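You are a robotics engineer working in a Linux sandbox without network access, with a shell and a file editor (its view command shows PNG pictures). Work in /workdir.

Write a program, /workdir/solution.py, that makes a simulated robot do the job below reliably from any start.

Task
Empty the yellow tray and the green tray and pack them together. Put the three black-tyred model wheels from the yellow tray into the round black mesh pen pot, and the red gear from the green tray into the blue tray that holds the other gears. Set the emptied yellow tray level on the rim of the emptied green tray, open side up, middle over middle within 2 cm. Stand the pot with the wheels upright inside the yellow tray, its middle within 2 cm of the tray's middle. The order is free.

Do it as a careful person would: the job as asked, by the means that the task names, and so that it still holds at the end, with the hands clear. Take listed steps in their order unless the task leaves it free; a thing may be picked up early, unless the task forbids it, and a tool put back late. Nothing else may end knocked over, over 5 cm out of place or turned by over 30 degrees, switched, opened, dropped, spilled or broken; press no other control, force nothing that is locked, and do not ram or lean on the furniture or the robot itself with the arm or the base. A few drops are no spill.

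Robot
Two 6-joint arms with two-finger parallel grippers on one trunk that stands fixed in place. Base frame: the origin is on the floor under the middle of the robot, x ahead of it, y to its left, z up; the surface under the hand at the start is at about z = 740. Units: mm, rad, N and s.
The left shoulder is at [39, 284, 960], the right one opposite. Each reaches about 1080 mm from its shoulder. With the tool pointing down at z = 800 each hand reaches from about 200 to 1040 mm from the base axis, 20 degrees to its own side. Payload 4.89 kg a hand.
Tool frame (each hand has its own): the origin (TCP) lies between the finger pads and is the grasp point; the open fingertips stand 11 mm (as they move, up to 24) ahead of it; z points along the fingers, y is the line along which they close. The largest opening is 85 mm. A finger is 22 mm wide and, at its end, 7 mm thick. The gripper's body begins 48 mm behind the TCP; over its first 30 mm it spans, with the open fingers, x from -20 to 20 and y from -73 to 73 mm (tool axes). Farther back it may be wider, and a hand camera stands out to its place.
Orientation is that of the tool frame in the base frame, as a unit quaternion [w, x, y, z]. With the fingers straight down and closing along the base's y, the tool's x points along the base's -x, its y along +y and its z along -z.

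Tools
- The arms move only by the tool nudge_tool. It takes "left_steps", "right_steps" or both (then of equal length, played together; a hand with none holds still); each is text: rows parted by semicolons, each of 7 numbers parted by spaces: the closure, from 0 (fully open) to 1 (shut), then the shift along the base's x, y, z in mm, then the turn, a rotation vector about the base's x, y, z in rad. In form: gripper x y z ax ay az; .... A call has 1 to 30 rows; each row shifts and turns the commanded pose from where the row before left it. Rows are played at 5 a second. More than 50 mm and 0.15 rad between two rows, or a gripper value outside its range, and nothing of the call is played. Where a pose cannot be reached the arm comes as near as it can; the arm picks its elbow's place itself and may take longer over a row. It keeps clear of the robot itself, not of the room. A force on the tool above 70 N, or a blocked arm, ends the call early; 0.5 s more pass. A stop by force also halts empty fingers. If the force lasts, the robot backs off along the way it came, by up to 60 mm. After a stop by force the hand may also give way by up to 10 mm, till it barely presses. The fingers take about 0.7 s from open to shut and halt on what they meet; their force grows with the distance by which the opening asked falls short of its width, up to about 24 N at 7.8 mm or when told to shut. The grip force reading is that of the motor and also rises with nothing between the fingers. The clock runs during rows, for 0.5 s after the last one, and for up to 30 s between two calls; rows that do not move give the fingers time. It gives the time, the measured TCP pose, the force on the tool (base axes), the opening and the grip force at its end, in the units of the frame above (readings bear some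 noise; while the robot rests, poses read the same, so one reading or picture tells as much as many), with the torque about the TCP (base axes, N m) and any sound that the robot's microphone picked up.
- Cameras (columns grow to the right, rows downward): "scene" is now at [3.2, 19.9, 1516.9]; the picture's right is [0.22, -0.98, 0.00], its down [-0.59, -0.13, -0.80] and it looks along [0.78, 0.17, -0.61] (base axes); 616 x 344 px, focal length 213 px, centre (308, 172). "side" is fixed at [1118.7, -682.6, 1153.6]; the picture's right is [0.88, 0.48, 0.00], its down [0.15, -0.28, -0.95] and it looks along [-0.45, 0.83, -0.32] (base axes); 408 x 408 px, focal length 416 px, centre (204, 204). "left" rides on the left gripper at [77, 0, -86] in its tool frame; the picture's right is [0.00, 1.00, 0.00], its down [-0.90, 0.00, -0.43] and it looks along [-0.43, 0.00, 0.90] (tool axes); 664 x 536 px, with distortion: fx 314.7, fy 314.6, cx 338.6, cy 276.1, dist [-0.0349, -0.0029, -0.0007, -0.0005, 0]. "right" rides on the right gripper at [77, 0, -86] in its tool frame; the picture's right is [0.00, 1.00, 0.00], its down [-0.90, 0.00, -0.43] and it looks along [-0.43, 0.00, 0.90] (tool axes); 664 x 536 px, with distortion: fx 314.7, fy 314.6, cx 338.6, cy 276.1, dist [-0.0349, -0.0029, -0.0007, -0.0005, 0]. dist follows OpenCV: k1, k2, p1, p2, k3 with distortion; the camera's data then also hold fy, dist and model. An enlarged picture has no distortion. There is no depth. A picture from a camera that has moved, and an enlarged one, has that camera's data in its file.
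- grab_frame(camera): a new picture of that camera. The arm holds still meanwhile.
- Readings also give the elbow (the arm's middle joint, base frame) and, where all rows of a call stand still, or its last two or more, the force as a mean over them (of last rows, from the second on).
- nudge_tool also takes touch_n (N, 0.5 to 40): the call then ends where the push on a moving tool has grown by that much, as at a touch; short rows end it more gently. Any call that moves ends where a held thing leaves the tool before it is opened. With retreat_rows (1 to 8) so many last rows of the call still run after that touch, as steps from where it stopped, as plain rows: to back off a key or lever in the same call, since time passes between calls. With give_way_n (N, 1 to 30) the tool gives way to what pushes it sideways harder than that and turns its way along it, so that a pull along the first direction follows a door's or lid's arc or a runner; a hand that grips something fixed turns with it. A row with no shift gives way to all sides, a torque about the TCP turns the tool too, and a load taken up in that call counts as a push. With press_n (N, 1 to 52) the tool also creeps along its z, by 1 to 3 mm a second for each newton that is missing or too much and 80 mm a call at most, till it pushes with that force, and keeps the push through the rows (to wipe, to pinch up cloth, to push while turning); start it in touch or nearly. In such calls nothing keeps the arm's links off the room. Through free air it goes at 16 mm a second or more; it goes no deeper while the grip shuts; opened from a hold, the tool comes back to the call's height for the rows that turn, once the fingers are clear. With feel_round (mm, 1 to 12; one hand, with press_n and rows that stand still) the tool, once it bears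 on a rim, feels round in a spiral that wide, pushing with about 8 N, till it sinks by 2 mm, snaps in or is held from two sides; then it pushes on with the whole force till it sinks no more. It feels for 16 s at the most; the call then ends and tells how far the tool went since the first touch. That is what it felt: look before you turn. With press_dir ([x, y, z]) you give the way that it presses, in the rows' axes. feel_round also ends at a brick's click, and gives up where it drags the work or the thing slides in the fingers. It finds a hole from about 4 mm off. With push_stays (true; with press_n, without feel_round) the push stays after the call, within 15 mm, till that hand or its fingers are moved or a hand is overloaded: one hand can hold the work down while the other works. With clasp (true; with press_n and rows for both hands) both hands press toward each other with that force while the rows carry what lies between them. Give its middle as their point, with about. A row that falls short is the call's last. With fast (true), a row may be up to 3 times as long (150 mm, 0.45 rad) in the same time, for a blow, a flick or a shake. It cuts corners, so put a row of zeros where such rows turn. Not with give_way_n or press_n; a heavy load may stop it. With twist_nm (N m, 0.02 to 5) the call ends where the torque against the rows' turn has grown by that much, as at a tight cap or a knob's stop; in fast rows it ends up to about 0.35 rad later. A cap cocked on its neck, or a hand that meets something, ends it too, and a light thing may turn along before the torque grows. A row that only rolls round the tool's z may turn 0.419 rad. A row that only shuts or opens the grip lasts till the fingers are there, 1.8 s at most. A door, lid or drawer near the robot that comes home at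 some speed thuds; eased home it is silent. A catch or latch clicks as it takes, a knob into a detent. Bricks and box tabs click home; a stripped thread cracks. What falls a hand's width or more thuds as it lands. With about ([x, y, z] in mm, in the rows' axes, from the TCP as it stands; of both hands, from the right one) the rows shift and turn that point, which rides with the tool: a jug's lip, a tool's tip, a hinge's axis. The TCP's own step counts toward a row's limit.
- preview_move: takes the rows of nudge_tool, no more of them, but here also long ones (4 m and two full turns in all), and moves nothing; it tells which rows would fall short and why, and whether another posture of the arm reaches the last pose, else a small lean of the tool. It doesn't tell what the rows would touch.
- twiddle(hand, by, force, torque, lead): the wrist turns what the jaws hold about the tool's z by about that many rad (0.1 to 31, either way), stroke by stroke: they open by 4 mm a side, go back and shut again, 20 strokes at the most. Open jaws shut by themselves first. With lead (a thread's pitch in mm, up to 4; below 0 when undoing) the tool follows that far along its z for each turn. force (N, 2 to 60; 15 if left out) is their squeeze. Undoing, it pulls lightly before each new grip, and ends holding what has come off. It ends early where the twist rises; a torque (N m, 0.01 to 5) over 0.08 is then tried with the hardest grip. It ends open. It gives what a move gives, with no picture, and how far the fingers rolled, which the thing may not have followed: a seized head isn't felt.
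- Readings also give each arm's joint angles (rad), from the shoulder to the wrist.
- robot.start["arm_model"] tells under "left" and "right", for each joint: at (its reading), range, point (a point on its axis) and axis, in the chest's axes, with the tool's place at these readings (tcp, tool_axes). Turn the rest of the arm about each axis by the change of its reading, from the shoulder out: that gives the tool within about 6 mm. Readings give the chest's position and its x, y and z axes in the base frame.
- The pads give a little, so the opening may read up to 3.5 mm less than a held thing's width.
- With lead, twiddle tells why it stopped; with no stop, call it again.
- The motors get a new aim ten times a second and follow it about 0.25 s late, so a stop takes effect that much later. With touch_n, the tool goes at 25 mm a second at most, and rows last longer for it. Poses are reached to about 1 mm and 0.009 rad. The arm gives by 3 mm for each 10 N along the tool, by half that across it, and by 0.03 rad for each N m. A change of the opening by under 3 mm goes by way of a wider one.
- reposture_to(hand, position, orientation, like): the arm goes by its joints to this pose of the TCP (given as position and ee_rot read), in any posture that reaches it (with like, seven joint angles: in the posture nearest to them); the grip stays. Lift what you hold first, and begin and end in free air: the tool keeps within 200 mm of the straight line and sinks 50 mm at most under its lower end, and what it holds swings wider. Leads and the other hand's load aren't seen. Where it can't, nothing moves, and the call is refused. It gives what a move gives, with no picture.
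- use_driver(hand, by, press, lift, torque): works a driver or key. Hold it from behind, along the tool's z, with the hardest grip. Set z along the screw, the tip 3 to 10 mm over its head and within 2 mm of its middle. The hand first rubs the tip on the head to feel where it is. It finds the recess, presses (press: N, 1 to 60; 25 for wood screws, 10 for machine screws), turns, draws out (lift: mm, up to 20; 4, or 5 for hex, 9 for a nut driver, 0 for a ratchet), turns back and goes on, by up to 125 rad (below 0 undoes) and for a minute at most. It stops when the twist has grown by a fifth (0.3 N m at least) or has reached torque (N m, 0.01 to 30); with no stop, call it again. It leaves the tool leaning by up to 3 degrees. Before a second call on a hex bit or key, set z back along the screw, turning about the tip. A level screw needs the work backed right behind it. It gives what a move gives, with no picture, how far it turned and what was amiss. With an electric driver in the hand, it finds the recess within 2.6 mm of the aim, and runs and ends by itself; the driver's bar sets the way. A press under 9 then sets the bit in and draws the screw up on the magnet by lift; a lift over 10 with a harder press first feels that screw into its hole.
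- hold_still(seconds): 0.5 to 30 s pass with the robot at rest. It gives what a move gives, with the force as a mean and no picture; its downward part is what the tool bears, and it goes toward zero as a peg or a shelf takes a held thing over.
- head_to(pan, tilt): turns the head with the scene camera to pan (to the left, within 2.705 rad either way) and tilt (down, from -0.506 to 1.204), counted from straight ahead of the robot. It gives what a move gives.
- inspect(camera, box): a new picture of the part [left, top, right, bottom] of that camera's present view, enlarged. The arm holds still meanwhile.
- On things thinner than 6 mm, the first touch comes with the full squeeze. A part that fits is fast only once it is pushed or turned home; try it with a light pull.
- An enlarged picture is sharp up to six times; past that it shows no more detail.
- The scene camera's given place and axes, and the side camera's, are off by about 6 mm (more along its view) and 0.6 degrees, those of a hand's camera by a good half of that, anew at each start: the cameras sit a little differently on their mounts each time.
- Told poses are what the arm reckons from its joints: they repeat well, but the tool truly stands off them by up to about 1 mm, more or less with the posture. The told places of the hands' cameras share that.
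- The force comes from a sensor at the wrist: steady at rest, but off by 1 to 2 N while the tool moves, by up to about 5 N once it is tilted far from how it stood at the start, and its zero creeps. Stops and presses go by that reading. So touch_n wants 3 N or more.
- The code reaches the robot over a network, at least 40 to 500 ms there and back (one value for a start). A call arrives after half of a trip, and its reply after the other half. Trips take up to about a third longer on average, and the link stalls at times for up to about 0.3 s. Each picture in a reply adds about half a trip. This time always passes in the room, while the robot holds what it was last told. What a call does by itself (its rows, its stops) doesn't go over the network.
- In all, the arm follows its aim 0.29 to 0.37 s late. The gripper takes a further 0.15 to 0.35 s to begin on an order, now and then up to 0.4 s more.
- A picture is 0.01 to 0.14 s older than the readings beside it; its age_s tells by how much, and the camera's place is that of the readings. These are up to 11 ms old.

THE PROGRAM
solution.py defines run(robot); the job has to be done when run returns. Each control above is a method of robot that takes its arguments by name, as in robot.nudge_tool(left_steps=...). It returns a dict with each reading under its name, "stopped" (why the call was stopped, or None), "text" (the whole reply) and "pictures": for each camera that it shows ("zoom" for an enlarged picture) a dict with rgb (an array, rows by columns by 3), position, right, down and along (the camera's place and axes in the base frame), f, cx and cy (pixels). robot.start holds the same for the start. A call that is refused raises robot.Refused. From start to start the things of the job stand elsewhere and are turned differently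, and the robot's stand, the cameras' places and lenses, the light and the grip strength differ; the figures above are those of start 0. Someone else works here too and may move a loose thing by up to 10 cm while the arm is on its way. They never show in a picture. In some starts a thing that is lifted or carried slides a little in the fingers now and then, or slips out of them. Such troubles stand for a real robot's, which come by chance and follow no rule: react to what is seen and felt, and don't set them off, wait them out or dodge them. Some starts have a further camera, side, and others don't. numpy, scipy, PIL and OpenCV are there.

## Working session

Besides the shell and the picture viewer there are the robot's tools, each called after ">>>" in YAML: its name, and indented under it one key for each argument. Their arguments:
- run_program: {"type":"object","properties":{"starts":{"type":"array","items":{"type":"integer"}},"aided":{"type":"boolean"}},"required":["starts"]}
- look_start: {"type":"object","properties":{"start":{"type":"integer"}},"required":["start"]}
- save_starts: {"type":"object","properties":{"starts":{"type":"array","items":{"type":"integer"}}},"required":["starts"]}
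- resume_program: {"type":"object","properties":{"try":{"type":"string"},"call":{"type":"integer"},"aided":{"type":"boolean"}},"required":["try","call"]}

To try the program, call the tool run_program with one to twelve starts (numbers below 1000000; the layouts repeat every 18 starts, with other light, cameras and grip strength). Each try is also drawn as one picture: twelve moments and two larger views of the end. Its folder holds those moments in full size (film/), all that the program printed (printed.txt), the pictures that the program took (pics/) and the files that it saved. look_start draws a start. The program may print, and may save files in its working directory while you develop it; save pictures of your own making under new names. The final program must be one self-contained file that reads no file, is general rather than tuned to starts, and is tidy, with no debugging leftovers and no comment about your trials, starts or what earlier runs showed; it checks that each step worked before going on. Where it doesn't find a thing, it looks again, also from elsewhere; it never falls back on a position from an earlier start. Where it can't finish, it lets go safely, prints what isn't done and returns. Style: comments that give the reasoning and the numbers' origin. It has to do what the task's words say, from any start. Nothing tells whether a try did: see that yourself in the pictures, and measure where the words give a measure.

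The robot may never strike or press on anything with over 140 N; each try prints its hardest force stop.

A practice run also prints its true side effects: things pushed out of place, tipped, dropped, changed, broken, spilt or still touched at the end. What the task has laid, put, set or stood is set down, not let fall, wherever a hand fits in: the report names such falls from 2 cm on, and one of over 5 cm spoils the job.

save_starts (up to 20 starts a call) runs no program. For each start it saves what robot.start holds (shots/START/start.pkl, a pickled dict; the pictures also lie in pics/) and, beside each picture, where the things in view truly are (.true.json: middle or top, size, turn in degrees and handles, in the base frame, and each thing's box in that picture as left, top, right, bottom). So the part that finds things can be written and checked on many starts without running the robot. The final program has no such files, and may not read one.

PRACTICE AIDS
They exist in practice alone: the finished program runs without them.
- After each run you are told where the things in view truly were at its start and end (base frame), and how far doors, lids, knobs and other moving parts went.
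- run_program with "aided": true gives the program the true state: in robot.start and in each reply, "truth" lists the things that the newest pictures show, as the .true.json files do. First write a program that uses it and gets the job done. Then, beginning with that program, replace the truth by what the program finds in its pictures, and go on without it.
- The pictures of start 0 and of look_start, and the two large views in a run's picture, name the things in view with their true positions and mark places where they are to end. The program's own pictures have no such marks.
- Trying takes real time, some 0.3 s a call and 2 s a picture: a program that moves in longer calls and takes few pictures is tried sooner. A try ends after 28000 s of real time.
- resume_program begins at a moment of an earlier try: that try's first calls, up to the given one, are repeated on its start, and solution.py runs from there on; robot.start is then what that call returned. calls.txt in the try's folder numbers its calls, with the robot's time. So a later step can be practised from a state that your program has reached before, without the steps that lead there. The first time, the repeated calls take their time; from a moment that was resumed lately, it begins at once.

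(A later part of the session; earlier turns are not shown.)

>>> run_program:
  starts: [0]
  aided: true

```text
start 0: the program ran to its end; ended at 42 s after 28 calls; force stops 0; side effects: none; picture: runs/004_start0/film.png
truly, at the start (base frame, mm): model wheel middle [766.0, 50.0, 755.0], turned -52.0 degrees; pen pot middle [802.0, -217.0, 789.0], turned -161.0 degrees; model wheel middle [714.0, -10.0, 755.0], turned -58.0 degrees; model wheel middle [766.0, -70.0, 755.0], turned -62.0 degrees; thirty-six-tooth gear middle [740.0, 250.0, 747.0], turned -90.0 degrees; gears tray top [968.0, 105.0, 743.0], turned -45.0 degrees; wheels tray middle [740.0, -10.0, 760.0], turned -90.0 degrees; spare gears tray middle [740.0, 250.0, 760.0], turned -90.0 degrees; wheels tray top [740.0, -10.0, 743.0], turned -90.0 degrees; nine-hole beam middle [910.0, -260.0, 745.0], turned -28.0 degrees
truly, at the end (base frame, mm): model wheel middle [741.0, 34.0, 755.0], turned -52.0 degrees; pen pot middle [802.0, -217.0, 789.0], turned -161.0 degrees; model wheel middle [802.0, -217.0, 755.0], turned -61.0 degrees; model wheel middle [749.0, -88.0, 755.0], turned -61.0 degrees; thirty-six-tooth gear middle [740.0, 250.0, 747.0], turned -90.0 degrees; gears tray top [968.0, 105.0, 743.0], turned -45.0 degrees; wheels tray middle [715.0, -26.0, 760.0], turned -89.0 degrees; spare gears tray middle [740.0, 250.0, 760.0], turned -90.0 degrees; wheels tray top [715.0, -26.0, 743.0], turned -89.0 degrees; nine-hole beam middle [910.0, -260.0, 745.0], turned -28.0 degrees
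truly, parts that move: generator crank turns from 0 (shut) to 360 (open) degrees: -0 at the start, -0 to -0 on the way, -0 at the end; generator pinion turns from 0 (shut) to 360 (open) degrees: 0 at the start, 0 to 0 on the way, 0 at the end
72.7 0.1 None []
t 16.9 right [767.9, -70.4, 781.4] [0.004, -0.566, 0.825, -0.002] F [3.9, 0.8, 10.7] T [-0.18, 0.18, -0.02] w 78.5 6.5 None []
t 19.2 right [767.0, -68.3, 789.6] [0.003, -0.568, 0.823, 0.001] F [-4.8, 1.4, 25.8] T [-0.18, 0.26, -0.01] w 0.0 13.9 None []
t 20.3 right [767.1, -71.4, 813.8] [-0.002, -0.564, 0.826, 0.004] F [1.1, -0.2, -1.0] T [0.01, 0.1, 0.01] w 0.0 18.7 stopped in row 3 (right hand): the held thing left the tool; the commanded pose is now the measured one []
t 22.9 right [800.8, -216.8, 899.9] [0.003, -0.001, 1.0, -0.004] F [-0.3, 0.7, 0.3] T [-0.13, -0.03, -0.01] w 0.0 18.2 None []
t 23.9 right [802.3, -216.9, 861.5] [-0.003, -0.001, 1.0, 0.002] F [-0.1, 0.3, 0.1] T [-0.04, -0.01, 0.01] w 0.0 18.2 None []
t 25.6 right [802.1, -216.9, 861.8] [-0.002, -0.001, 1.0, 0.002] F [0.1, 0.4, 0.2] T [-0.07, 0.02, 0.0] w 68.8 0.1 None []
t 26.8 right [802.4, -217.0, 930.1] [0.0, -0.001, 1.0, -0.002] F [-0.4, 0.3, 0.5] T [-0.04, -0.06, -0.01] w 68.8 0.1 None []
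   TRUE [('model wheel', [774.0, 47.0, 755.0], 0, -52.0), ('pen pot', [802.0, -217.0, 789.0], 0, -161.0), ('model wheel', [802.0, -217.0, 755.0], 0, -61.0), ('model wheel', [783.0, -75.0, 755.0], 0, -61.0)]
t 29.4 right [766.1, 49.9, 900.3] [0.001, 0.566, 0.824, 0.0] F [0.3, -0.1, 0.4] T [0.01, 0.03, 0.0] w 72.7 0.0 None []
t 30.8 right [769.1, 51.4, 786.0] [0.008, 0.566, 0.824, 0.012] F [3.0, 0.8, 16.4] T [0.21, -0.67, -0.01] w 76.3 7.2 None []
t 32.5 right [771.1, 52.7, 797.0] [0.012, 0.566, 0.824, 0.014] F [4.0, 2.1, 33.7] T [-0.1, -0.4, 0.02] w 0.0 15.6 None []
t 33.9 right [760.9, 47.4, 879.3] [-0.013, 0.566, 0.825, -0.013] F [0.2, 0.5, 0.0] T [-0.06, 0.04, 0.0] w 0.0 15.2 None []
t 36.4 right [801.9, -217.2, 900.5] [0.0, -0.004, 1.0, 0.002] F [0.3, 0.1, 0.1] T [-0.03, 0.06, 0.0] w 0.0 15.2 None []
t 37.4 right [802.2, -217.0, 862.2] [-0.001, 0.0, 1.0, 0.001] F [-0.2, 0.6, 0.5] T [-0.09, -0.04, 0.01] w 0.0 15.2 None []
t 39.1 right [802.2, -216.9, 862.1] [0.0, 0.0, 1.0, 0.001] F [-0.1, 0.2, 0.6] T [-0.03, 0.0, 0.01] w 68.0 0.1 None []
t 40.3 right [801.9, -216.9, 929.8] [0.002, 0.0, 1.0, -0.003] F [0.0, 0.8, -0.2] T [-0.13, 0.02, 0.0] w 68.0 0.1 None []
   TRUE [('model wheel', [741.0, 34.0, 755.0], 0, -52.0), ('pen pot', [802.0, -217.0, 789.0], 0, -161.0), ('model wheel', [802.0, -217.0, 755.0], 0, -61.0), ('model wheel', [749.0, -88.0, 755.0], 0, -61.0)]
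t 42.0 right [699.3, -299.7, 1000.3] [0.002, 0.0, 1.0, 0.002] F [0.0, 0.2, 0.3] T [-0.04, 0.02, 0.0] w 68.0 0.0 None []
```

```bash
cd /workdir; cat > dev/aided.py <<'E'
import numpy as np, math
from scipy.spatial.transform import Rotation as Rot
DOWN=np.diag([-1.,1,-1])
def rv(v): return Rot.from_rotvec(v).as_matrix()
def unit(a): return np.array([math.cos(a),math.sin(a)])
def wrap(a): return (a+math.pi)%(2*math.pi)-math.pi
def tip(w): return -32.85+math.sqrt(57.15**2-(w/2-5.8)**2)
def orient(yaw,lean=(0,0)):
    # lean: horizontal direction toward which the fingers point, length = angle
    return rv([lean[1],-lean[0],0])@rv([0,0,yaw])@DOWN
class Lost(Exception): pass
class Hand:
    def __init__(s,robot,side):
        s.robot=robot; s.side=side; s.sg=1 if side=='left' else -1; s.base=np.array([60,420*s.sg,960.]); s.last=robot.start; s.w=85.3; s.yaw=0
    @property
    def p(s): return np.array(s.last[s.side+'_position'],float)
    @property
    def R(s):
        q=s.last[s.side+'_ee_rot']; return Rot.from_quat([*q[1:],q[0]]).as_matrix()
    @property
    def width(s): return s.last[s.side+'_grip_width']
    def heading(s,p):
        d=np.array(p[:2])-s.base[:2]; return math.atan2(d[1],d[0])+s.sg*math.asin(134/np.hypot(*d))
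    def stretch(s,p,R):
        P5=np.array(p)-242*R[:,2]; e=np.append(unit(s.heading(P5)),0); n=np.cross([0,0,1],e)
        a=np.cross(R[:,2],n); a/=np.linalg.norm(a); d=P5-100*a-s.base
        return math.hypot(d@e,d[2])
    def lean_for(s,p,lim=800):
        e=unit(s.heading(p))
        for t in np.radians(np.arange(0,60,1.)):
            if s.stretch(p,orient(0,e*t))<lim: return e*t
    def pose(s):
        R=s.R; z=R[:,2]; h=np.hypot(*z[:2]); lean=z[:2]/max(h,1e-9)*math.atan2(h,-z[2])
        M=rv([lean[1],-lean[0],0]).T@R@DOWN; y=math.atan2(M[1,0],M[0,0]); hd=s.heading(s.p)
        return np.array([*s.p,hd+wrap(y-hd),*lean])
    def go(s,p=None,yaw=None,lean=(0,0),w=None,step=45,touch=None,n=1,**kw):
        a=s.pose(); b=np.array([*(a[:3] if p is None else p),a[3] if yaw is None else yaw,*(a[4:] if lean is None else lean)])
        if p is None and yaw is None: b=a
        if w is not None: s.w=w
        n=max(n,math.ceil(np.linalg.norm((b-a)[:3])/step),math.ceil(np.linalg.norm((b-a)[3:])/0.135))
        P=[a+(b-a)*k/n for k in range(n+1)]
        rows=['%.4f %.2f %.2f %.2f %.5f %.5f %.5f'%(max(0,1-s.w/85.3),*(v-u)[:3],*Rot.from_matrix(orient(v[3],v[4:])@orient(u[3],u[4:]).T).as_rotvec()) for u,v in zip(P,P[1:])]
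        if touch: kw['touch_n']=touch
        for i in range(0,n,30):
            l=s.last=s.robot.nudge_tool(**{s.side+'_steps':';'.join(rows[i:i+30])},**kw)
            if l['stopped']: break
        h=s.side
        print('t %.1f'%l['t'],h,np.round(b,2).tolist(),'err',np.round(s.p-b[:3],1).tolist(),'F',l[h+'_force'],'w',s.width,l[h+'_finger_force'],(l['stopped'] or '')[:70],[x for x in l['text'].split('\n') if 'sound' in x or 'heard' in x])
        if l['stopped'] and 'left the tool' in l['stopped']: raise Lost()
        return l['stopped']
K={}
def truth(robot,cam='scene'):
    r=robot.grab_frame(camera=cam); T=r['truth']; T=T['things'] if isinstance(T,dict) else T
    W=[t for t in T if t['name']=='model wheel']
    K['wheels']=W
    for t in T:
        if t['name'] in('pen pot','wheels tray','spare gears tray') and 'centre' in t: K[t['name']]=t
        if t['name']=='gears tray': K['blue']=t
    g=[t for t in T if t['name']=='thirty-six-tooth gear']
    if g: K['gear']=min(g,key=lambda t:t['centre'][0])
    print('   TRUE',[(t['name'][:6],t['centre'],t['yaw'],t['tilt']) for t in T if t['name'] in('model wheel','pen pot','wheels tray','spare gears tray','thirty-six-tooth gear') and 'centre' in t])
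def clear_in_tray(P,tray):
    a=math.radians(tray['yaw']); d=P-np.array(tray['centre'][:2]); u=np.abs(d@unit(a)); v=np.abs(d@unit(a+math.pi/2))
    return np.minimum(92-u,62-v).min()
def plan_wheel(c,others,tray,hand):
    best=None
    for yaw in np.radians(np.arange(-90,90,2.))+hand.heading(c):
        x=unit(yaw); y=unit(yaw+math.pi/2)
        for off in (-7,-5,-3,0,3,5,7):
            for w in (62,64,68,72):
                P=np.array([c+x*(off+a)+y*sg*(w/2+b) for sg in(1,-1) for a,b in((11,7),(-11,7),(7,13.5),(-7,13.5))])
                cl=min([clear_in_tray(P,tray),(w-56)/2,11-abs(off)]+[np.linalg.norm(P-o,axis=1).min()-28 for o in others])
                if best is None or cl>best[0]: best=(cl,yaw,off,w)
    return best
def run(robot):
    L,R=Hand(robot,'left'),Hand(robot,'right')
    def park(H):
        H.go([*H.p[:2],max(H.p[2],900)],lean=None); H.go([450,H.sg*480,1080],0,w=85)
    park(L); park(R)
    def attempt(f):
        for k in range(3):
            try:
                if f(): return True
            except Lost: print('LOST')
            for H in (L,R):
                if H.p[2]<1050: H.go(w=min(85,H.width+10)); park(H)
    def gear():
        truth(robot); c=np.array(K['gear']['centre'][:2]); yaw=L.heading(c)+2.8
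        L.go([*c,900],yaw,w=62); truth(robot,'left'); c=np.array(K['gear']['centre'][:2])
        L.go([*c,790],yaw); L.go([*c,750],yaw,step=5,touch=3); z=L.p[2]-tip(62)+tip(46)+0.7
        L.go([*c,z],yaw); L.go(w=0); L.go([*c,850],yaw)
        truth(robot,'left')
        b=np.array(K['blue']['top'][:2]); ln=L.lean_for([*b,850]); yaw=L.heading(b)+2.8
        print('lean',np.degrees(np.linalg.norm(ln)))
        L.go([*b,850],yaw,ln); robot.grab_frame(camera='left'); L.go([*b,800],yaw,ln); L.go([*b,750],yaw,ln,step=5,touch=3); L.go(w=56); L.go([*b,850],yaw,ln)
        truth(robot,'left'); L.go([700,250,950],1.0); park(L); return True
    attempt(gear)
    def wheel():
        truth(robot); pot=np.array(K['pen pot']['centre'][:2])
        out=lambda:[np.array(t['centre'][:2]) for t in K['wheels'] if np.linalg.norm(np.array(t['centre'][:2])-K['pen pot']['centre'][:2])>30]
        W=out()
        if not W: return True
        c=min(W,key=lambda c:c[0]); R.go([*c,880],R.heading(c)); truth(robot,'right'); W=out(); c=min(W,key=lambda q:np.linalg.norm(q-c))
        cl,yaw,off,w=plan_wheel(c,[o for o in W if o is not c],K['wheels tray'],R); print('plan',cl,yaw,off,w)
        g=c+unit(yaw)*off
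        R.go([*g,815],yaw,w=w)
        if R.go([*g,753+tip(56)],yaw,step=8,touch=4): return False
        R.go(w=0); R.go([*g,885],yaw)
        for k in range(2):
            pot=np.array(K['pen pot']['centre'][:2]); ln=R.lean_for([*pot,885],808); y=R.heading(pot); g=pot+unit(y)*off
            R.go([*g,885],y,ln)
            if k==0: truth(robot,'right')
        R.go([*g,860],y,ln,step=8,touch=4); R.go(w=66); R.go([*g,900],y,ln); return True
    for k in range(3): attempt(wheel)
    park(R)
    def tray():
        truth(robot)
        for k in range(2):
            Y=K['wheels tray']; a=math.radians(Y['yaw']); n=unit(a+math.pi/2); n=n if n[0]<0 else -n
            g=np.array(Y['centre'][:2])+n*63.5; yaw=math.atan2(n[1],n[0])%(2*math.pi)-1.5*math.pi
            L.go([*g,860],yaw,w=30)
            if k==0: truth(robot,'left')
        L.go([*g,776],yaw,step=10,touch=5); L.go(w=0); L.go([*g,840],yaw); truth(robot,'left')
        G=np.array(K['spare gears tray']['centre'][:2]); turn=TURN
        g=G+unit(yaw+turn-math.pi/2)*63.5
        L.go([*g,840],yaw+turn); truth(robot,'left'); L.go([*g,805],yaw+turn,step=4,touch=3); L.go(w=25); L.go([*g,900],yaw+turn); truth(robot,'left'); return True
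    y0=np.array(K['wheels tray']['centre'][:2])
    attempt(tray); park(L)
    def carry(H,dest,zf,lift):
        truth(robot)
        for k in range(2):
            c=np.array(K['pen pot']['centre'][:2]); hd=H.heading(c); g=c-unit(hd)*38.5; yaw=hd-H.sg*math.pi/2
            H.go([*g,900],yaw,w=24)
            if k==0: truth(robot,H.side)
        H.go([*g,818+24],yaw,step=10,touch=4); H.go(w=0); z=H.p[2]; H.go([*g,z+lift],yaw); truth(robot,H.side)
        hd=H.heading(dest); g=dest-unit(hd)*38.5; yaw=hd-H.sg*math.pi/2
        H.go([*g,z+lift],yaw); truth(robot,H.side); H.go([*g,z+zf+10],yaw); H.go([*g,z+zf-8],yaw,step=4,touch=3); H.go(w=20); H.go([*g,z+zf+60],yaw); truth(robot,H.side); park(H); return True
    attempt(lambda:carry(R,y0,0,50))
    attempt(lambda:carry(L,np.array(K['wheels tray']['centre'][:2]),44,95))
    truth(robot)
TURN=0.35
E
cp dev/aided.py solution.py
```

```text
(no output)
```

>>> run_program:
  starts: [0]
  aided: true

```text
start 0: the program ran to its end; ended at 160 s after 115 calls; force stops 0; side effects: none; picture: runs/005_start0/film.png
truly, at the start (base frame, mm): model wheel middle [766.0, 50.0, 755.0], turned -52.0 degrees; pen pot middle [802.0, -217.0, 789.0], turned -161.0 degrees; model wheel middle [714.0, -10.0, 755.0], turned -58.0 degrees; model wheel middle [766.0, -70.0, 755.0], turned -62.0 degrees; thirty-six-tooth gear middle [740.0, 250.0, 747.0], turned -90.0 degrees; gears tray top [968.0, 105.0, 743.0], turned -45.0 degrees; wheels tray middle [740.0, -10.0, 760.0], turned -90.0 degrees; spare gears tray middle [740.0, 250.0, 760.0], turned -90.0 degrees; wheels tray top [740.0, -10.0, 743.0], turned -90.0 degrees; nine-hole beam middle [910.0, -260.0, 745.0], turned -28.0 degrees
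truly, at the end (base frame, mm): model wheel middle [732.0, 254.0, 821.0], turned -59.0 degrees; pen pot middle [739.0, 251.0, 833.0], turned -124.0 degrees; model wheel middle [739.0, 251.0, 799.0], turned -3.0 degrees; model wheel middle [737.0, 251.0, 843.0], turned 31.0 degrees; thirty-six-tooth gear middle [973.0, 103.0, 753.0], turned -96.0 degrees; gears tray top [968.0, 105.0, 743.0], turned -45.0 degrees; wheels tray middle [740.0, 250.0, 800.0], turned -70.0 degrees; spare gears tray middle [740.0, 250.0, 760.0], turned -90.0 degrees; wheels tray top [740.0, 250.0, 783.0], turned -70.0 degrees
truly, parts that move: charger lid turns from 0 (shut) to 110 (open) degrees: -0 at the start, -0 to -0 on the way, -0 at the end; generator crank turns from 0 (shut) to 360 (open) degrees: -0 at the start, -0 to -0 on the way, -0 at the end; top drawer slides from 0 (shut) to 380 (open) mm: 0 at the start, 0 to 0 on the way, 0 at the end
[0.3, 0.1, 0.3] w 24.5 0.2  []
t 145.2 left [702.5, 4.9, 842.0, -1.97, 0.0, 0.0] err [-0.1, -0.1, 0.1] F [0.2, 0.0, 0.7] w 24.5 0.0  []
t 146.8 left [702.4, 4.8, 842.1, -1.97, -0.0, -0.0] err [0.0, 0.0, -0.1] F [0.1, 0.5, 0.6] w 6.1 23.6  []
t 148.1 left [702.5, 4.9, 937.0, -1.97, 0.0, 0.0] err [-0.3, -0.1, -0.1] F [0.0, 0.4, -2.1] w 6.1 23.1  []
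   TRUE [('model ', [730.0, -5.0, 872.0], -78.0, 0), ('pen po', [736.0, -10.0, 884.0], -144.0, 0), ('model ', [736.0, -9.0, 850.0], -22.0, 0), ('model ', [734.0, -9.0, 894.0], 12.0, 0), ('thirty', [973.0, 103.0, 753.0], -96.0, 0), ('wheels', [740.0, 250.0, 800.0], -70.0, 0), ('spare ', [740.0, 250.0, 760.0], -90.0, 0), ('thirty', [988.0, 42.0, 747.0], -33.0, 0)]
t 150.2 left [701.55, 252.02, 937.0, -1.62, 0.0, 0.0] err [0.0, -0.2, -0.2] F [0.1, -0.1, -1.6] w 6.1 22.7  []
   TRUE [('model ', [732.0, 253.0, 872.0], -59.0, 0), ('pen po', [739.0, 250.0, 884.0], -124.0, 0), ('model ', [739.0, 250.0, 850.0], -3.0, 0), ('model ', [737.0, 250.0, 894.0], 31.0, 0), ('thirty', [973.0, 103.0, 753.0], -96.0, 0), ('wheels', [740.0, 250.0, 800.0], -70.0, 0), ('spare ', [740.0, 250.0, 760.0], -90.0, 0)]
t 151.2 left [701.55, 252.02, 896.0, -1.62, 0.0, 0.0] err [0.0, -0.4, 0.7] F [0.4, 0.0, -1.3] w 6.1 23.2  []
t 152.8 left [701.55, 252.02, 878.0, -1.62, 0.0, 0.0] err [0.5, 0.8, 8.0] F [0.5, 0.0, -1.6] w 6.1 23.8 stopped in row 5 (left hand): the force on the tool changed by as much []
t 154.2 left [702.1, 252.8, 886.0, -1.62, -0.0, 0.0] err [-0.1, 0.0, 0.1] F [0.2, 0.4, 0.1] w 20.2 0.0  []
t 155.3 left [701.55, 252.02, 946.0, -1.62, 0.0, 0.0] err [-0.3, -0.4, 0.1] F [0.0, 0.0, 0.2] w 20.2 0.1  []
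   TRUE [('model ', [732.0, 254.0, 821.0], -59.0, 0), ('pen po', [739.0, 251.0, 833.0], -124.0, 0), ('model ', [739.0, 251.0, 799.0], -3.0, 0), ('model ', [737.0, 251.0, 843.0], 31.0, 0), ('thirty', [973.0, 103.0, 753.0], -96.0, 0), ('wheels', [740.0, 250.0, 800.0], -70.0, 0), ('spare ', [740.0, 250.0, 760.0], -90.0, 0)]
t 156.3 left [701.3, 251.6, 946.1, -1.62, -0.0, -0.01] err [0.0, 0.0, -0.2] F [0.1, 0.2, -0.2] w 20.2 0.0  []
t 159.7 left [450, 480, 1080, 0, 0, 0] err [0.4, 0.2, -0.1] F [0.5, 0.1, 0.2] w 85.3 0.0  []
   TRUE [('model ', [732.0, 254.0, 821.0], -59.0, 0), ('pen po', [739.0, 251.0, 833.0], -124.0, 0), ('model ', [739.0, 251.0, 799.0], -3.0, 0), ('model ', [737.0, 251.0, 843.0], 31.0, 0), ('thirty', [973.0, 103.0, 753.0], -96.0, 0), ('wheels', [740.0, 250.0, 800.0], -70.0, 0), ('spare ', [740.0, 250.0, 760.0], -90.0, 0)]
```

```bash
cd /workdir; ls runs; grep -v TRUE runs/005_start0/printed.txt | cut -c1-150 | grep -E "stopped|plan|lean|w [0-9.]+ 2[0-9]" | head -50
```

```text
002_start0
003_start0
004_start0
005_start0
t 16.0 left [740.0, 250.0, 750.0, 2.75, 0.0, 0.0] err [-0.4, -0.4, 12.5] F [-0.3, -0.5, 1.5] w 62.3 0.1 stopped in row 9 (left hand): the force on the
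t 19.0 left [739.6, 249.9, 766.4, 2.74, 0.0, -0.0] err [0.2, 0.0, 0.3] F [0.2, 0.2, 0.4] w 46.1 23.2  []
t 20.1 left [740.0, 250.0, 850.0, 2.75, 0.0, 0.0] err [0.1, 0.2, -0.8] F [0.0, 0.0, 0.1] w 46.1 23.7  []
lean 14.999999999999998
t 22.4 left [968.0, 105.0, 850.0, 2.61, 0.26, -0.05] err [0.5, -0.1, 0.2] F [-1.5, 0.1, -0.3] w 46.1 23.9  []
t 23.6 left [968.0, 105.0, 800.0, 2.61, 0.26, -0.05] err [0.3, 0.2, 0.3] F [-1.4, 0.3, -0.1] w 46.1 23.6  []
t 25.7 left [968.0, 105.0, 750.0, 2.61, 0.26, -0.05] err [0.2, -0.1, 26.4] F [-1.2, 0.7, 0.0] w 46.1 23.6 stopped in row 8 (left hand): the force on t
plan 8.0 -0.27773614948509456 -3 72
t 45.9 right [711.2, -8.9, 772.5, -0.28, -0.0, -0.0] err [-0.1, -0.2, 0.1] F [0.6, 0.0, 0.7] w 55.4 23.3  []
t 47.2 right [711.11, -9.18, 885.0, -0.28, 0.0, 0.0] err [0.8, -0.0, -0.3] F [0.3, -0.2, -0.4] w 55.4 23.6  []
t 49.2 right [799.01, -217.28, 885.0, 0.09, 0.0, 0.0] err [-0.3, 0.2, 0.5] F [0.3, 0.3, 0.0] w 55.4 24.0  []
t 50.2 right [799.01, -217.28, 885.0, 0.09, 0.0, 0.0] err [-0.2, -0.3, 0.4] F [0.2, 0.5, 0.0] w 55.4 24.0  []
t 52.0 right [799.01, -217.28, 860.0, 0.09, 0.0, 0.0] err [0.5, -0.0, -0.1] F [-0.5, 0.1, 0.5] w 55.4 23.3  []
plan 2.5495777556873236 0.8475694203632874 -7 62
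t 62.8 right [760.8, 44.4, 772.3, 0.84, -0.0, 0.0] err [0.0, -0.1, 0.3] F [0.0, 0.3, 0.7] w 55.4 23.8  []
t 64.2 right [761.37, 44.75, 885.0, 0.85, 0.0, 0.0] err [0.5, 0.0, -0.4] F [0.1, 0.6, -0.5] w 55.4 23.9  []
t 66.1 right [795.03, -217.64, 885.0, 0.09, 0.0, 0.0] err [-0.2, 0.4, 0.7] F [0.2, 0.2, 0.0] w 55.4 23.6  []
t 67.2 right [795.03, -217.64, 885.0, 0.09, 0.0, 0.0] err [0.1, 0.2, -0.7] F [-0.2, 0.2, 0.1] w 55.4 23.3  []
t 68.9 right [795.03, -217.64, 860.0, 0.09, 0.0, 0.0] err [0.2, -0.8, 0.8] F [0.0, -0.2, 0.3] w 55.4 24.3  []
plan 2.0528664214264722 -0.8625571977016226 -7 62
t 80.1 right [761.7, -65.3, 773.0, -0.86, 0.0, 0.0] err [-0.3, 0.0, 0.2] F [0.2, 0.5, 0.6] w 55.4 23.8  []
t 81.5 right [761.45, -64.68, 885.0, -0.86, 0.0, 0.0] err [-0.0, 0.2, -0.3] F [-0.4, 0.2, -0.2] w 55.4 23.3  []
t 83.8 right [795.03, -217.64, 885.0, 0.09, 0.0, 0.0] err [0.2, 0.2, -0.2] F [0.4, 0.6, -0.1] w 55.4 23.8  []
t 84.9 right [795.03, -217.64, 885.0, 0.09, 0.0, 0.0] err [0.2, 0.1, -0.2] F [0.1, 0.6, 0.0] w 55.4 23.5  []
t 86.7 right [795.03, -217.64, 860.0, 0.09, 0.0, 0.0] err [-0.1, 0.0, 0.2] F [0.3, 0.3, 0.2] w 55.4 23.2  []
t 103.2 left [675.9, -9.8, 775.7, -1.57, 0.0, 0.0] err [0.0, 0.0, 0.0] F [0.2, 0.0, 0.3] w 2.9 20.1  []
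t 108.8 left [680.35, 228.23, 805.0, -1.22, 0.0, 0.0] err [0.3, -0.0, 11.0] F [0.1, 0.0, 1.8] w 2.9 19.3 stopped in row 9 (left hand): the force on th
t 124.2 right [763.7, -220.5, 841.2, 1.66, -0.0, 0.0] err [0.0, 0.1, 0.0] F [0.6, -0.5, 0.9] w 4.0 21.4  []
t 125.4 right [763.66, -220.54, 891.2, 1.66, 0.0, 0.0] err [0.5, 0.4, 0.5] F [0.1, -0.2, -1.4] w 4.0 20.7  []
t 127.3 right [703.15, -24.05, 891.2, 1.94, 0.0, 0.0] err [-0.5, -1.0, -0.3] F [0.0, -0.4, -1.7] w 3.6 20.4  []
t 128.3 right [703.15, -24.05, 851.2, 1.94, 0.0, 0.0] err [0.1, 0.2, 0.4] F [0.0, 0.5, -1.4] w 3.6 20.3  []
t 129.5 right [703.15, -24.05, 833.2, 1.94, 0.0, 0.0] err [0.4, 0.1, 15.5] F [0.2, -0.1, -1.3] w 3.6 20.2 stopped in row 3 (right hand): the force on 
t 146.8 left [702.4, 4.8, 842.1, -1.97, -0.0, -0.0] err [0.0, 0.0, -0.1] F [0.1, 0.5, 0.6] w 6.1 23.6  []
t 148.1 left [702.5, 4.9, 937.0, -1.97, 0.0, 0.0] err [-0.3, -0.1, -0.1] F [0.0, 0.4, -2.1] w 6.1 23.1  []
t 150.2 left [701.55, 252.02, 937.0, -1.62, 0.0, 0.0] err [0.0, -0.2, -0.2] F [0.1, -0.1, -1.6] w 6.1 22.7  []
t 151.2 left [701.55, 252.02, 896.0, -1.62, 0.0, 0.0] err [0.0, -0.4, 0.7] F [0.4, 0.0, -1.3] w 6.1 23.2  []
t 152.8 left [701.55, 252.02, 878.0, -1.62, 0.0, 0.0] err [0.5, 0.8, 8.0] F [0.5, 0.0, -1.6] w 6.1 23.8 stopped in row 5 (left hand): the force on the
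```

View /workdir/runs/005_start0/film.png

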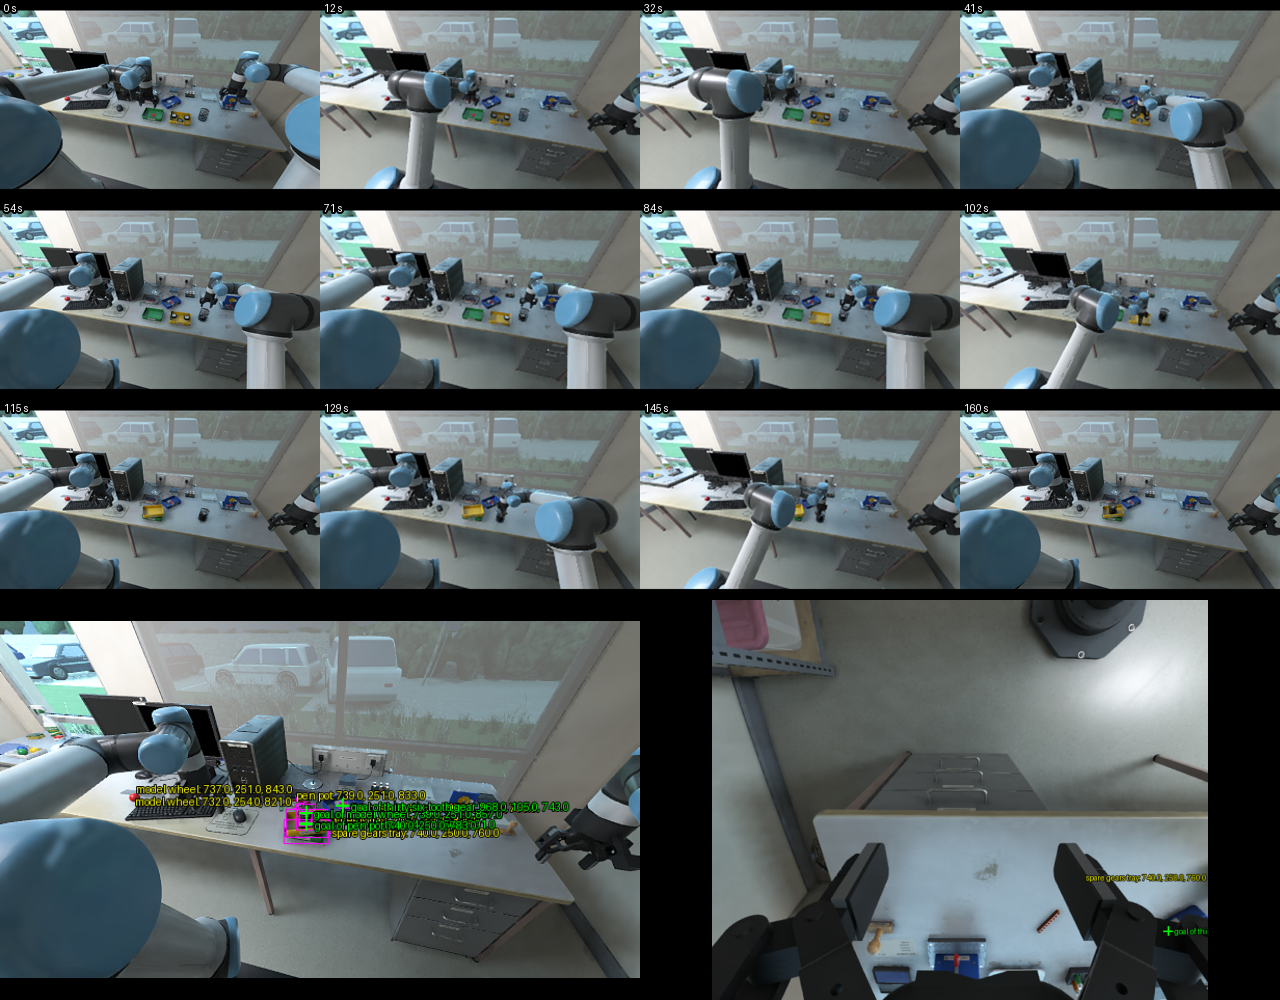

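```bash
cd /workdir; cat dev/aided.py > solution.py; cat >> solution.py <<'E'
_f=open('log.txt','w')
def print(*a):
    _f.write(' '.join(map(str,a))+'\n'); _f.flush()
E
```

```text
(no output)
```

>>> run_program:
  starts: [1,2,3,4,5,6,7,8]
  aided: true

```text
start 1: the program ran to its end; ended at 164 s after 115 calls; force stops 0; side effects: none; picture: runs/006_start1/film.png
truly, at the start (base frame, mm): model wheel middle [766.0, 100.0, 755.0], turned -52.0 degrees; pen pot middle [770.0, -338.0, 789.0], turned 109.0 degrees; model wheel middle [714.0, 40.0, 755.0], turned -58.0 degrees; model wheel middle [766.0, -20.0, 755.0], turned -62.0 degrees; thirty-six-tooth gear middle [740.0, 300.0, 747.0], turned -90.0 degrees; gears tray top [969.0, 128.0, 743.0], turned -49.0 degrees; wheels tray middle [740.0, 40.0, 760.0], turned -90.0 degrees; spare gears tray middle [740.0, 300.0, 760.0], turned -90.0 degrees; wheels tray top [740.0, 40.0, 743.0], turned -90.0 degrees
truly, at the end (base frame, mm): model wheel middle [741.0, 293.0, 821.0], turned -62.0 degrees; pen pot middle [738.0, 300.0, 833.0], turned 156.0 degrees; model wheel middle [739.0, 299.0, 799.0], turned -2.0 degrees; model wheel middle [738.0, 299.0, 843.0], turned 27.0 degrees; thirty-six-tooth gear middle [974.0, 126.0, 753.0], turned -101.0 degrees; gears tray top [969.0, 128.0, 743.0], turned -49.0 degrees; wheels tray middle [740.0, 300.0, 800.0], turned -70.0 degrees; spare gears tray middle [740.0, 300.0, 760.0], turned -90.0 degrees; wheels tray top [740.0, 300.0, 783.0], turned -70.0 degrees
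truly, parts that move: charger lid turns from 0 (shut) to 110 (open) degrees: -0 at the start, -0 to -0 on the way, -0 at the end; generator crank turns from 0 (shut) to 360 (open) degrees: -0 at the start, -0 to -0 on the way, -0 at the end; top drawer slides from 0 (shut) to 380 (open) mm: 0 at the start, 0 to 0 on the way, 0 at the end; middle drawer slides from 0 (shut) to 380 (open) mm: 0 at the start, 0 to 0 on the way, 0 at the end

start 2: the program ran to its end; ended at 239 s after 127 calls; force stops 0; side effects: none; picture: runs/006_start2/film.png
truly, at the start (base frame, mm): model wheel middle [716.0, 50.0, 755.0], turned -52.0 degrees; pen pot middle [700.0, -318.0, 789.0], turned -67.0 degrees; model wheel middle [664.0, -10.0, 755.0], turned -58.0 degrees; model wheel middle [716.0, -70.0, 755.0], turned -62.0 degrees; thirty-six-tooth gear middle [690.0, 250.0, 747.0], turned -90.0 degrees; gears tray top [948.0, -95.0, 743.0], turned 151.0 degrees; wheels tray middle [690.0, -10.0, 760.0], turned -90.0 degrees; spare gears tray middle [690.0, 250.0, 760.0], turned -90.0 degrees; wheels tray top [690.0, -10.0, 743.0], turned -90.0 degrees; nine-hole beam middle [860.0, -260.0, 745.0], turned -28.0 degrees; generator crank middle [963.0, -500.0, 823.0], turned to -0.0 degrees (shut 0.0, open 360.0); generator pinion middle [973.0, -535.0, 840.0], turned to 0.0 degrees (shut 0.0, open 360.0)
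truly, at the end (base frame, mm): model wheel middle [685.0, 253.0, 821.0], turned -52.0 degrees; pen pot middle [688.0, 250.0, 833.0], turned -18.0 degrees; model wheel middle [688.0, 251.0, 799.0], turned 1.0 degrees; model wheel middle [693.0, 248.0, 843.0], turned 32.0 degrees; thirty-six-tooth gear middle [966.0, -101.0, 753.0], turned -105.0 degrees; gears tray top [948.0, -95.0, 743.0], turned 151.0 degrees; wheels tray middle [689.0, 250.0, 800.0], turned -70.0 degrees; spare gears tray middle [690.0, 250.0, 760.0], turned -90.0 degrees; wheels tray top [689.0, 250.0, 783.0], turned -70.0 degrees; main mouse middle [716.0, 624.0, 761.0], turned -48.0 degrees; programming lead plug middle [832.0, 669.0, 968.0], turned -90.0 degrees; hard mouse pad middle [687.0, 643.0, 741.0], turned -87.0 degrees
truly, parts that move: generator crank turns from 0 (shut) to 360 (open) degrees: -0 at the start, -0 to -0 on the way, -0 at the end; generator pinion turns from 0 (shut) to 360 (open) degrees: 0 at the start, 0 to 0 on the way, 0 at the end; top drawer slides from 0 (shut) to 380 (open) mm: 0 at the start, 0 to 0 on the way, 0 at the end

start 3: the program ran to its end; ended at 187 s after 115 calls; force stops 0; side effects: none; picture: runs/006_start3/film.png
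truly, at the start (base frame, mm): model wheel middle [766.0, 50.0, 755.0], turned -52.0 degrees; pen pot middle [792.0, -303.0, 789.0], turned 39.0 degrees; model wheel middle [714.0, -10.0, 755.0], turned -58.0 degrees; model wheel middle [766.0, -70.0, 755.0], turned -62.0 degrees; thirty-six-tooth gear middle [740.0, 250.0, 747.0], turned -90.0 degrees; gears tray top [948.0, -32.0, 743.0], turned 144.0 degrees; wheels tray middle [740.0, -10.0, 760.0], turned -90.0 degrees; spare gears tray middle [740.0, 250.0, 760.0], turned -90.0 degrees; wheels tray top [740.0, -10.0, 743.0], turned -90.0 degrees; nine-hole beam middle [910.0, -260.0, 745.0], turned -28.0 degrees
truly, at the end (base frame, mm): model wheel middle [740.0, 253.0, 821.0], turned -53.0 degrees; pen pot middle [739.0, 251.0, 833.0], turned 82.0 degrees; model wheel middle [739.0, 252.0, 799.0], turned -4.0 degrees; model wheel middle [737.0, 251.0, 843.0], turned 31.0 degrees; thirty-six-tooth gear middle [958.0, -34.0, 753.0], turned -102.0 degrees; gears tray top [948.0, -32.0, 743.0], turned 144.0 degrees; wheels tray middle [740.0, 250.0, 800.0], turned -70.0 degrees; spare gears tray middle [740.0, 250.0, 760.0], turned -90.0 degrees; wheels tray top [740.0, 250.0, 783.0], turned -70.0 degrees
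truly, parts that move: generator crank turns from 0 (shut) to 360 (open) degrees: -0 at the start, -0 to -0 on the way, -0 at the end; top drawer slides from 0 (shut) to 380 (open) mm: 0 at the start, 0 to 0 on the way, 0 at the end

start 4: the program ran to its end; ended at 190 s after 127 calls; force stops 0; side effects: none; picture: runs/006_start4/film.png
truly, at the start (base frame, mm): model wheel middle [716.0, 50.0, 755.0], turned -52.0 degrees; pen pot middle [726.0, -171.0, 789.0], turned 106.0 degrees; model wheel middle [664.0, -10.0, 755.0], turned -58.0 degrees; model wheel middle [716.0, -70.0, 755.0], turned -62.0 degrees; thirty-six-tooth gear middle [690.0, 250.0, 747.0], turned -90.0 degrees; gears tray top [913.0, 61.0, 743.0], turned 107.0 degrees; wheels tray middle [690.0, -10.0, 760.0], turned -90.0 degrees; spare gears tray middle [690.0, 250.0, 760.0], turned -90.0 degrees; wheels tray top [690.0, -10.0, 743.0], turned -90.0 degrees
truly, at the end (base frame, mm): model wheel middle [689.0, 245.0, 821.0], turned -49.0 degrees; pen pot middle [689.0, 250.0, 833.0], turned 141.0 degrees; model wheel middle [686.0, 251.0, 799.0], turned 2.0 degrees; model wheel middle [687.0, 245.0, 843.0], turned 43.0 degrees; thirty-six-tooth gear middle [916.0, 59.0, 753.0], turned -100.0 degrees; gears tray top [913.0, 61.0, 743.0], turned 107.0 degrees; wheels tray middle [690.0, 250.0, 800.0], turned -70.0 degrees; spare gears tray middle [690.0, 250.0, 760.0], turned -90.0 degrees; wheels tray top [690.0, 250.0, 783.0], turned -70.0 degrees; main mouse middle [716.0, 624.0, 761.0], turned -48.0 degrees; hard mouse pad middle [687.0, 643.0, 741.0], turned -87.0 degrees
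truly, parts that move: charger lid turns from 0 (shut) to 110 (open) degrees: -0 at the start, -0 to -0 on the way, -0 at the end; top drawer slides from 0 (shut) to 380 (open) mm: 0 at the start, 0 to 0 on the way, 0 at the end

start 5: the program ran to its end; ended at 177 s after 115 calls; force stops 0; side effects: none; picture: runs/006_start5/film.png
truly, at the start (base frame, mm): model wheel middle [716.0, 100.0, 755.0], turned -52.0 degrees; pen pot middle [695.0, -261.0, 789.0], turned -56.0 degrees; model wheel middle [664.0, 40.0, 755.0], turned -58.0 degrees; model wheel middle [716.0, -20.0, 755.0], turned -62.0 degrees; thirty-six-tooth gear middle [690.0, 300.0, 747.0], turned -90.0 degrees; gears tray top [943.0, -12.0, 743.0], turned -8.0 degrees; wheels tray middle [690.0, 40.0, 760.0], turned -90.0 degrees; spare gears tray middle [690.0, 300.0, 760.0], turned -90.0 degrees; wheels tray top [690.0, 40.0, 743.0], turned -90.0 degrees; nine-hole beam middle [860.0, -210.0, 745.0], turned -28.0 degrees
truly, at the end (base frame, mm): model wheel middle [688.0, 299.0, 821.0], turned -49.0 degrees; pen pot middle [690.0, 303.0, 833.0], turned -8.0 degrees; model wheel middle [689.0, 302.0, 799.0], turned 6.0 degrees; model wheel middle [684.0, 307.0, 843.0], turned 37.0 degrees; thirty-six-tooth gear middle [952.0, -13.0, 753.0], turned -99.0 degrees; gears tray top [943.0, -12.0, 743.0], turned -8.0 degrees; wheels tray middle [691.0, 301.0, 800.0], turned -70.0 degrees; spare gears tray middle [690.0, 300.0, 760.0], turned -90.0 degrees; wheels tray top [691.0, 301.0, 783.0], turned -70.0 degrees
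truly, parts that move: generator crank turns from 0 (shut) to 360 (open) degrees: -0 at the start, -0 to -0 on the way, -0 at the end; top drawer slides from 0 (shut) to 380 (open) mm: 0 at the start, 0 to 0 on the way, 0 at the end

start 6: the program ran to its end; ended at 159 s after 115 calls; force stops 0; side effects: none; picture: runs/006_start6/film.png
truly, at the start (base frame, mm): model wheel middle [716.0, 50.0, 755.0], turned -52.0 degrees; pen pot middle [823.0, -381.0, 789.0], turned 161.0 degrees; model wheel middle [664.0, -10.0, 755.0], turned -58.0 degrees; model wheel middle [716.0, -70.0, 755.0], turned -62.0 degrees; thirty-six-tooth gear middle [690.0, 250.0, 747.0], turned -90.0 degrees; gears tray top [881.0, -91.0, 743.0], turned -7.0 degrees; wheels tray middle [690.0, -10.0, 760.0], turned -90.0 degrees; spare gears tray middle [690.0, 250.0, 760.0], turned -90.0 degrees; wheels tray top [690.0, -10.0, 743.0], turned -90.0 degrees; forty-tooth gear middle [819.0, -114.0, 747.0], turned -43.0 degrees; nine-hole beam middle [860.0, -260.0, 745.0], turned -28.0 degrees; fifteen-hole beam middle [878.0, 334.0, 749.0], turned -88.0 degrees; memory stick middle [834.0, 434.0, 744.0], turned -70.0 degrees; twenty-tooth gear middle [826.0, -54.0, 747.0], turned -28.0 degrees
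truly, at the end (base frame, mm): model wheel middle [689.0, 252.0, 821.0], turned -57.0 degrees; pen pot middle [689.0, 251.0, 833.0], turned -149.0 degrees; model wheel middle [688.0, 250.0, 799.0], turned -3.0 degrees; model wheel middle [686.0, 253.0, 843.0], turned 29.0 degrees; thirty-six-tooth gear middle [887.0, -94.0, 753.0], turned -109.0 degrees; gears tray top [881.0, -91.0, 743.0], turned -7.0 degrees; wheels tray middle [690.0, 251.0, 800.0], turned -70.0 degrees; spare gears tray middle [690.0, 250.0, 760.0], turned -90.0 degrees; wheels tray top [690.0, 251.0, 783.0], turned -70.0 degrees; main mouse middle [716.0, 624.0, 761.0], turned -48.0 degrees; hard mouse pad middle [687.0, 643.0, 741.0], turned -87.0 degrees
truly, parts that move: generator crank turns from 0 (shut) to 360 (open) degrees: -0 at the start, -0 to -0 on the way, -0 at the end; top drawer slides from 0 (shut) to 380 (open) mm: 0 at the start, 0 to 0 on the way, 0 at the end; generator pinion turns from 0 (shut) to 360 (open) degrees: 0 at the start, 0 to 0 on the way, 0 at the end; kitchen scale tare button slides from 0 (shut) to 2 (open) mm: -0 at the start, -0 to -0 on the way, -0 at the end

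start 7: the program crashed; ended at 22 s after 13 calls; force stops 0; side effects: stray gear is still touched; picture: runs/006_start7/film.png
truly, at the start (base frame, mm): model wheel middle [716.0, 50.0, 755.0], turned -52.0 degrees; pen pot middle [715.0, -339.0, 789.0], turned -139.0 degrees; model wheel middle [664.0, -10.0, 755.0], turned -58.0 degrees; model wheel middle [716.0, -70.0, 755.0], turned -62.0 degrees; thirty-six-tooth gear middle [690.0, 250.0, 747.0], turned -90.0 degrees; gears tray top [885.0, 114.0, 743.0], turned -6.0 degrees; wheels tray middle [690.0, -10.0, 760.0], turned -90.0 degrees; spare gears tray middle [690.0, 250.0, 760.0], turned -90.0 degrees; wheels tray top [690.0, -10.0, 743.0], turned -90.0 degrees; twenty-tooth gear middle [829.0, 150.0, 747.0], turned -27.0 degrees; forty-tooth gear middle [823.0, 90.0, 747.0], turned -42.0 degrees; nine-hole beam middle [860.0, -260.0, 745.0], turned -28.0 degrees
truly, at the end (base frame, mm): model wheel middle [716.0, 50.0, 755.0], turned -52.0 degrees; pen pot middle [715.0, -339.0, 789.0], turned -139.0 degrees; model wheel middle [664.0, -10.0, 755.0], turned -58.0 degrees; model wheel middle [716.0, -70.0, 755.0], turned -62.0 degrees; thirty-six-tooth gear middle [690.0, 250.0, 831.0], turned -90.0 degrees; gears tray top [885.0, 114.0, 743.0], turned -6.0 degrees; wheels tray middle [690.0, -10.0, 760.0], turned -90.0 degrees; spare gears tray middle [690.0, 250.0, 760.0], turned -90.0 degrees; wheels tray top [690.0, -10.0, 743.0], turned -90.0 degrees; twenty-tooth gear middle [829.0, 150.0, 747.0], turned -27.0 degrees; fifteen-hole beam middle [878.0, 334.0, 749.0], turned -88.0 degrees; forty-tooth gear middle [823.0, 90.0, 747.0], turned -42.0 degrees; forty-tooth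 gear middle [888.0, 144.0, 747.0], turned -11.0 degrees; memory stick middle [834.0, 434.0, 744.0], turned -70.0 degrees; gears tray middle [885.0, 114.0, 760.0], turned -6.0 degrees; beams tray middle [920.0, 340.0, 760.0], turned -90.0 degrees
Traceback (most recent call last):
  File "solution.py", line 97, in run
    attempt(gear)
    ~~~~~~~^^^^^^
  File "solution.py", line 83, in attempt
    if f(): return True
       ~^^
  File "solution.py", line 93, in gear
    b=np.array(K['blue']['top'][:2]); ln=L.lean_for([*b,850]); yaw=L.heading(b)+2.8
               ~~~~~~~~~^^^^^^^
KeyError: 'top'

start 8: the program ran to its end; ended at 169 s after 115 calls; force stops 0; side effects: none; picture: runs/006_start8/film.png
truly, at the start (base frame, mm): model wheel middle [816.0, 50.0, 755.0], turned -52.0 degrees; pen pot middle [935.0, -131.0, 789.0], turned -130.0 degrees; model wheel middle [764.0, -10.0, 755.0], turned -58.0 degrees; model wheel middle [816.0, -70.0, 755.0], turned -62.0 degrees; thirty-six-tooth gear middle [790.0, 250.0, 747.0], turned -90.0 degrees; gears tray top [1025.0, 67.0, 743.0], turned -143.0 degrees; wheels tray middle [790.0, -10.0, 760.0], turned -90.0 degrees; spare gears tray middle [790.0, 250.0, 760.0], turned -90.0 degrees; wheels tray top [790.0, -10.0, 743.0], turned -90.0 degrees
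truly, at the end (base frame, mm): model wheel middle [797.0, 250.0, 821.0], turned -63.0 degrees; pen pot middle [789.0, 250.0, 833.0], turned -104.0 degrees; model wheel middle [790.0, 248.0, 799.0], turned -9.0 degrees; model wheel middle [794.0, 251.0, 843.0], turned 15.0 degrees; thirty-six-tooth gear middle [1038.0, 70.0, 752.0], turned -102.0 degrees; gears tray top [1025.0, 67.0, 743.0], turned -143.0 degrees; wheels tray middle [790.0, 250.0, 800.0], turned -70.0 degrees; spare gears tray middle [790.0, 250.0, 760.0], turned -90.0 degrees; wheels tray top [790.0, 250.0, 783.0], turned -70.0 degrees
truly, parts that move: charger lid turns from 0 (shut) to 110 (open) degrees: -0 at the start, -0 to -0 on the way, -0 at the end
```

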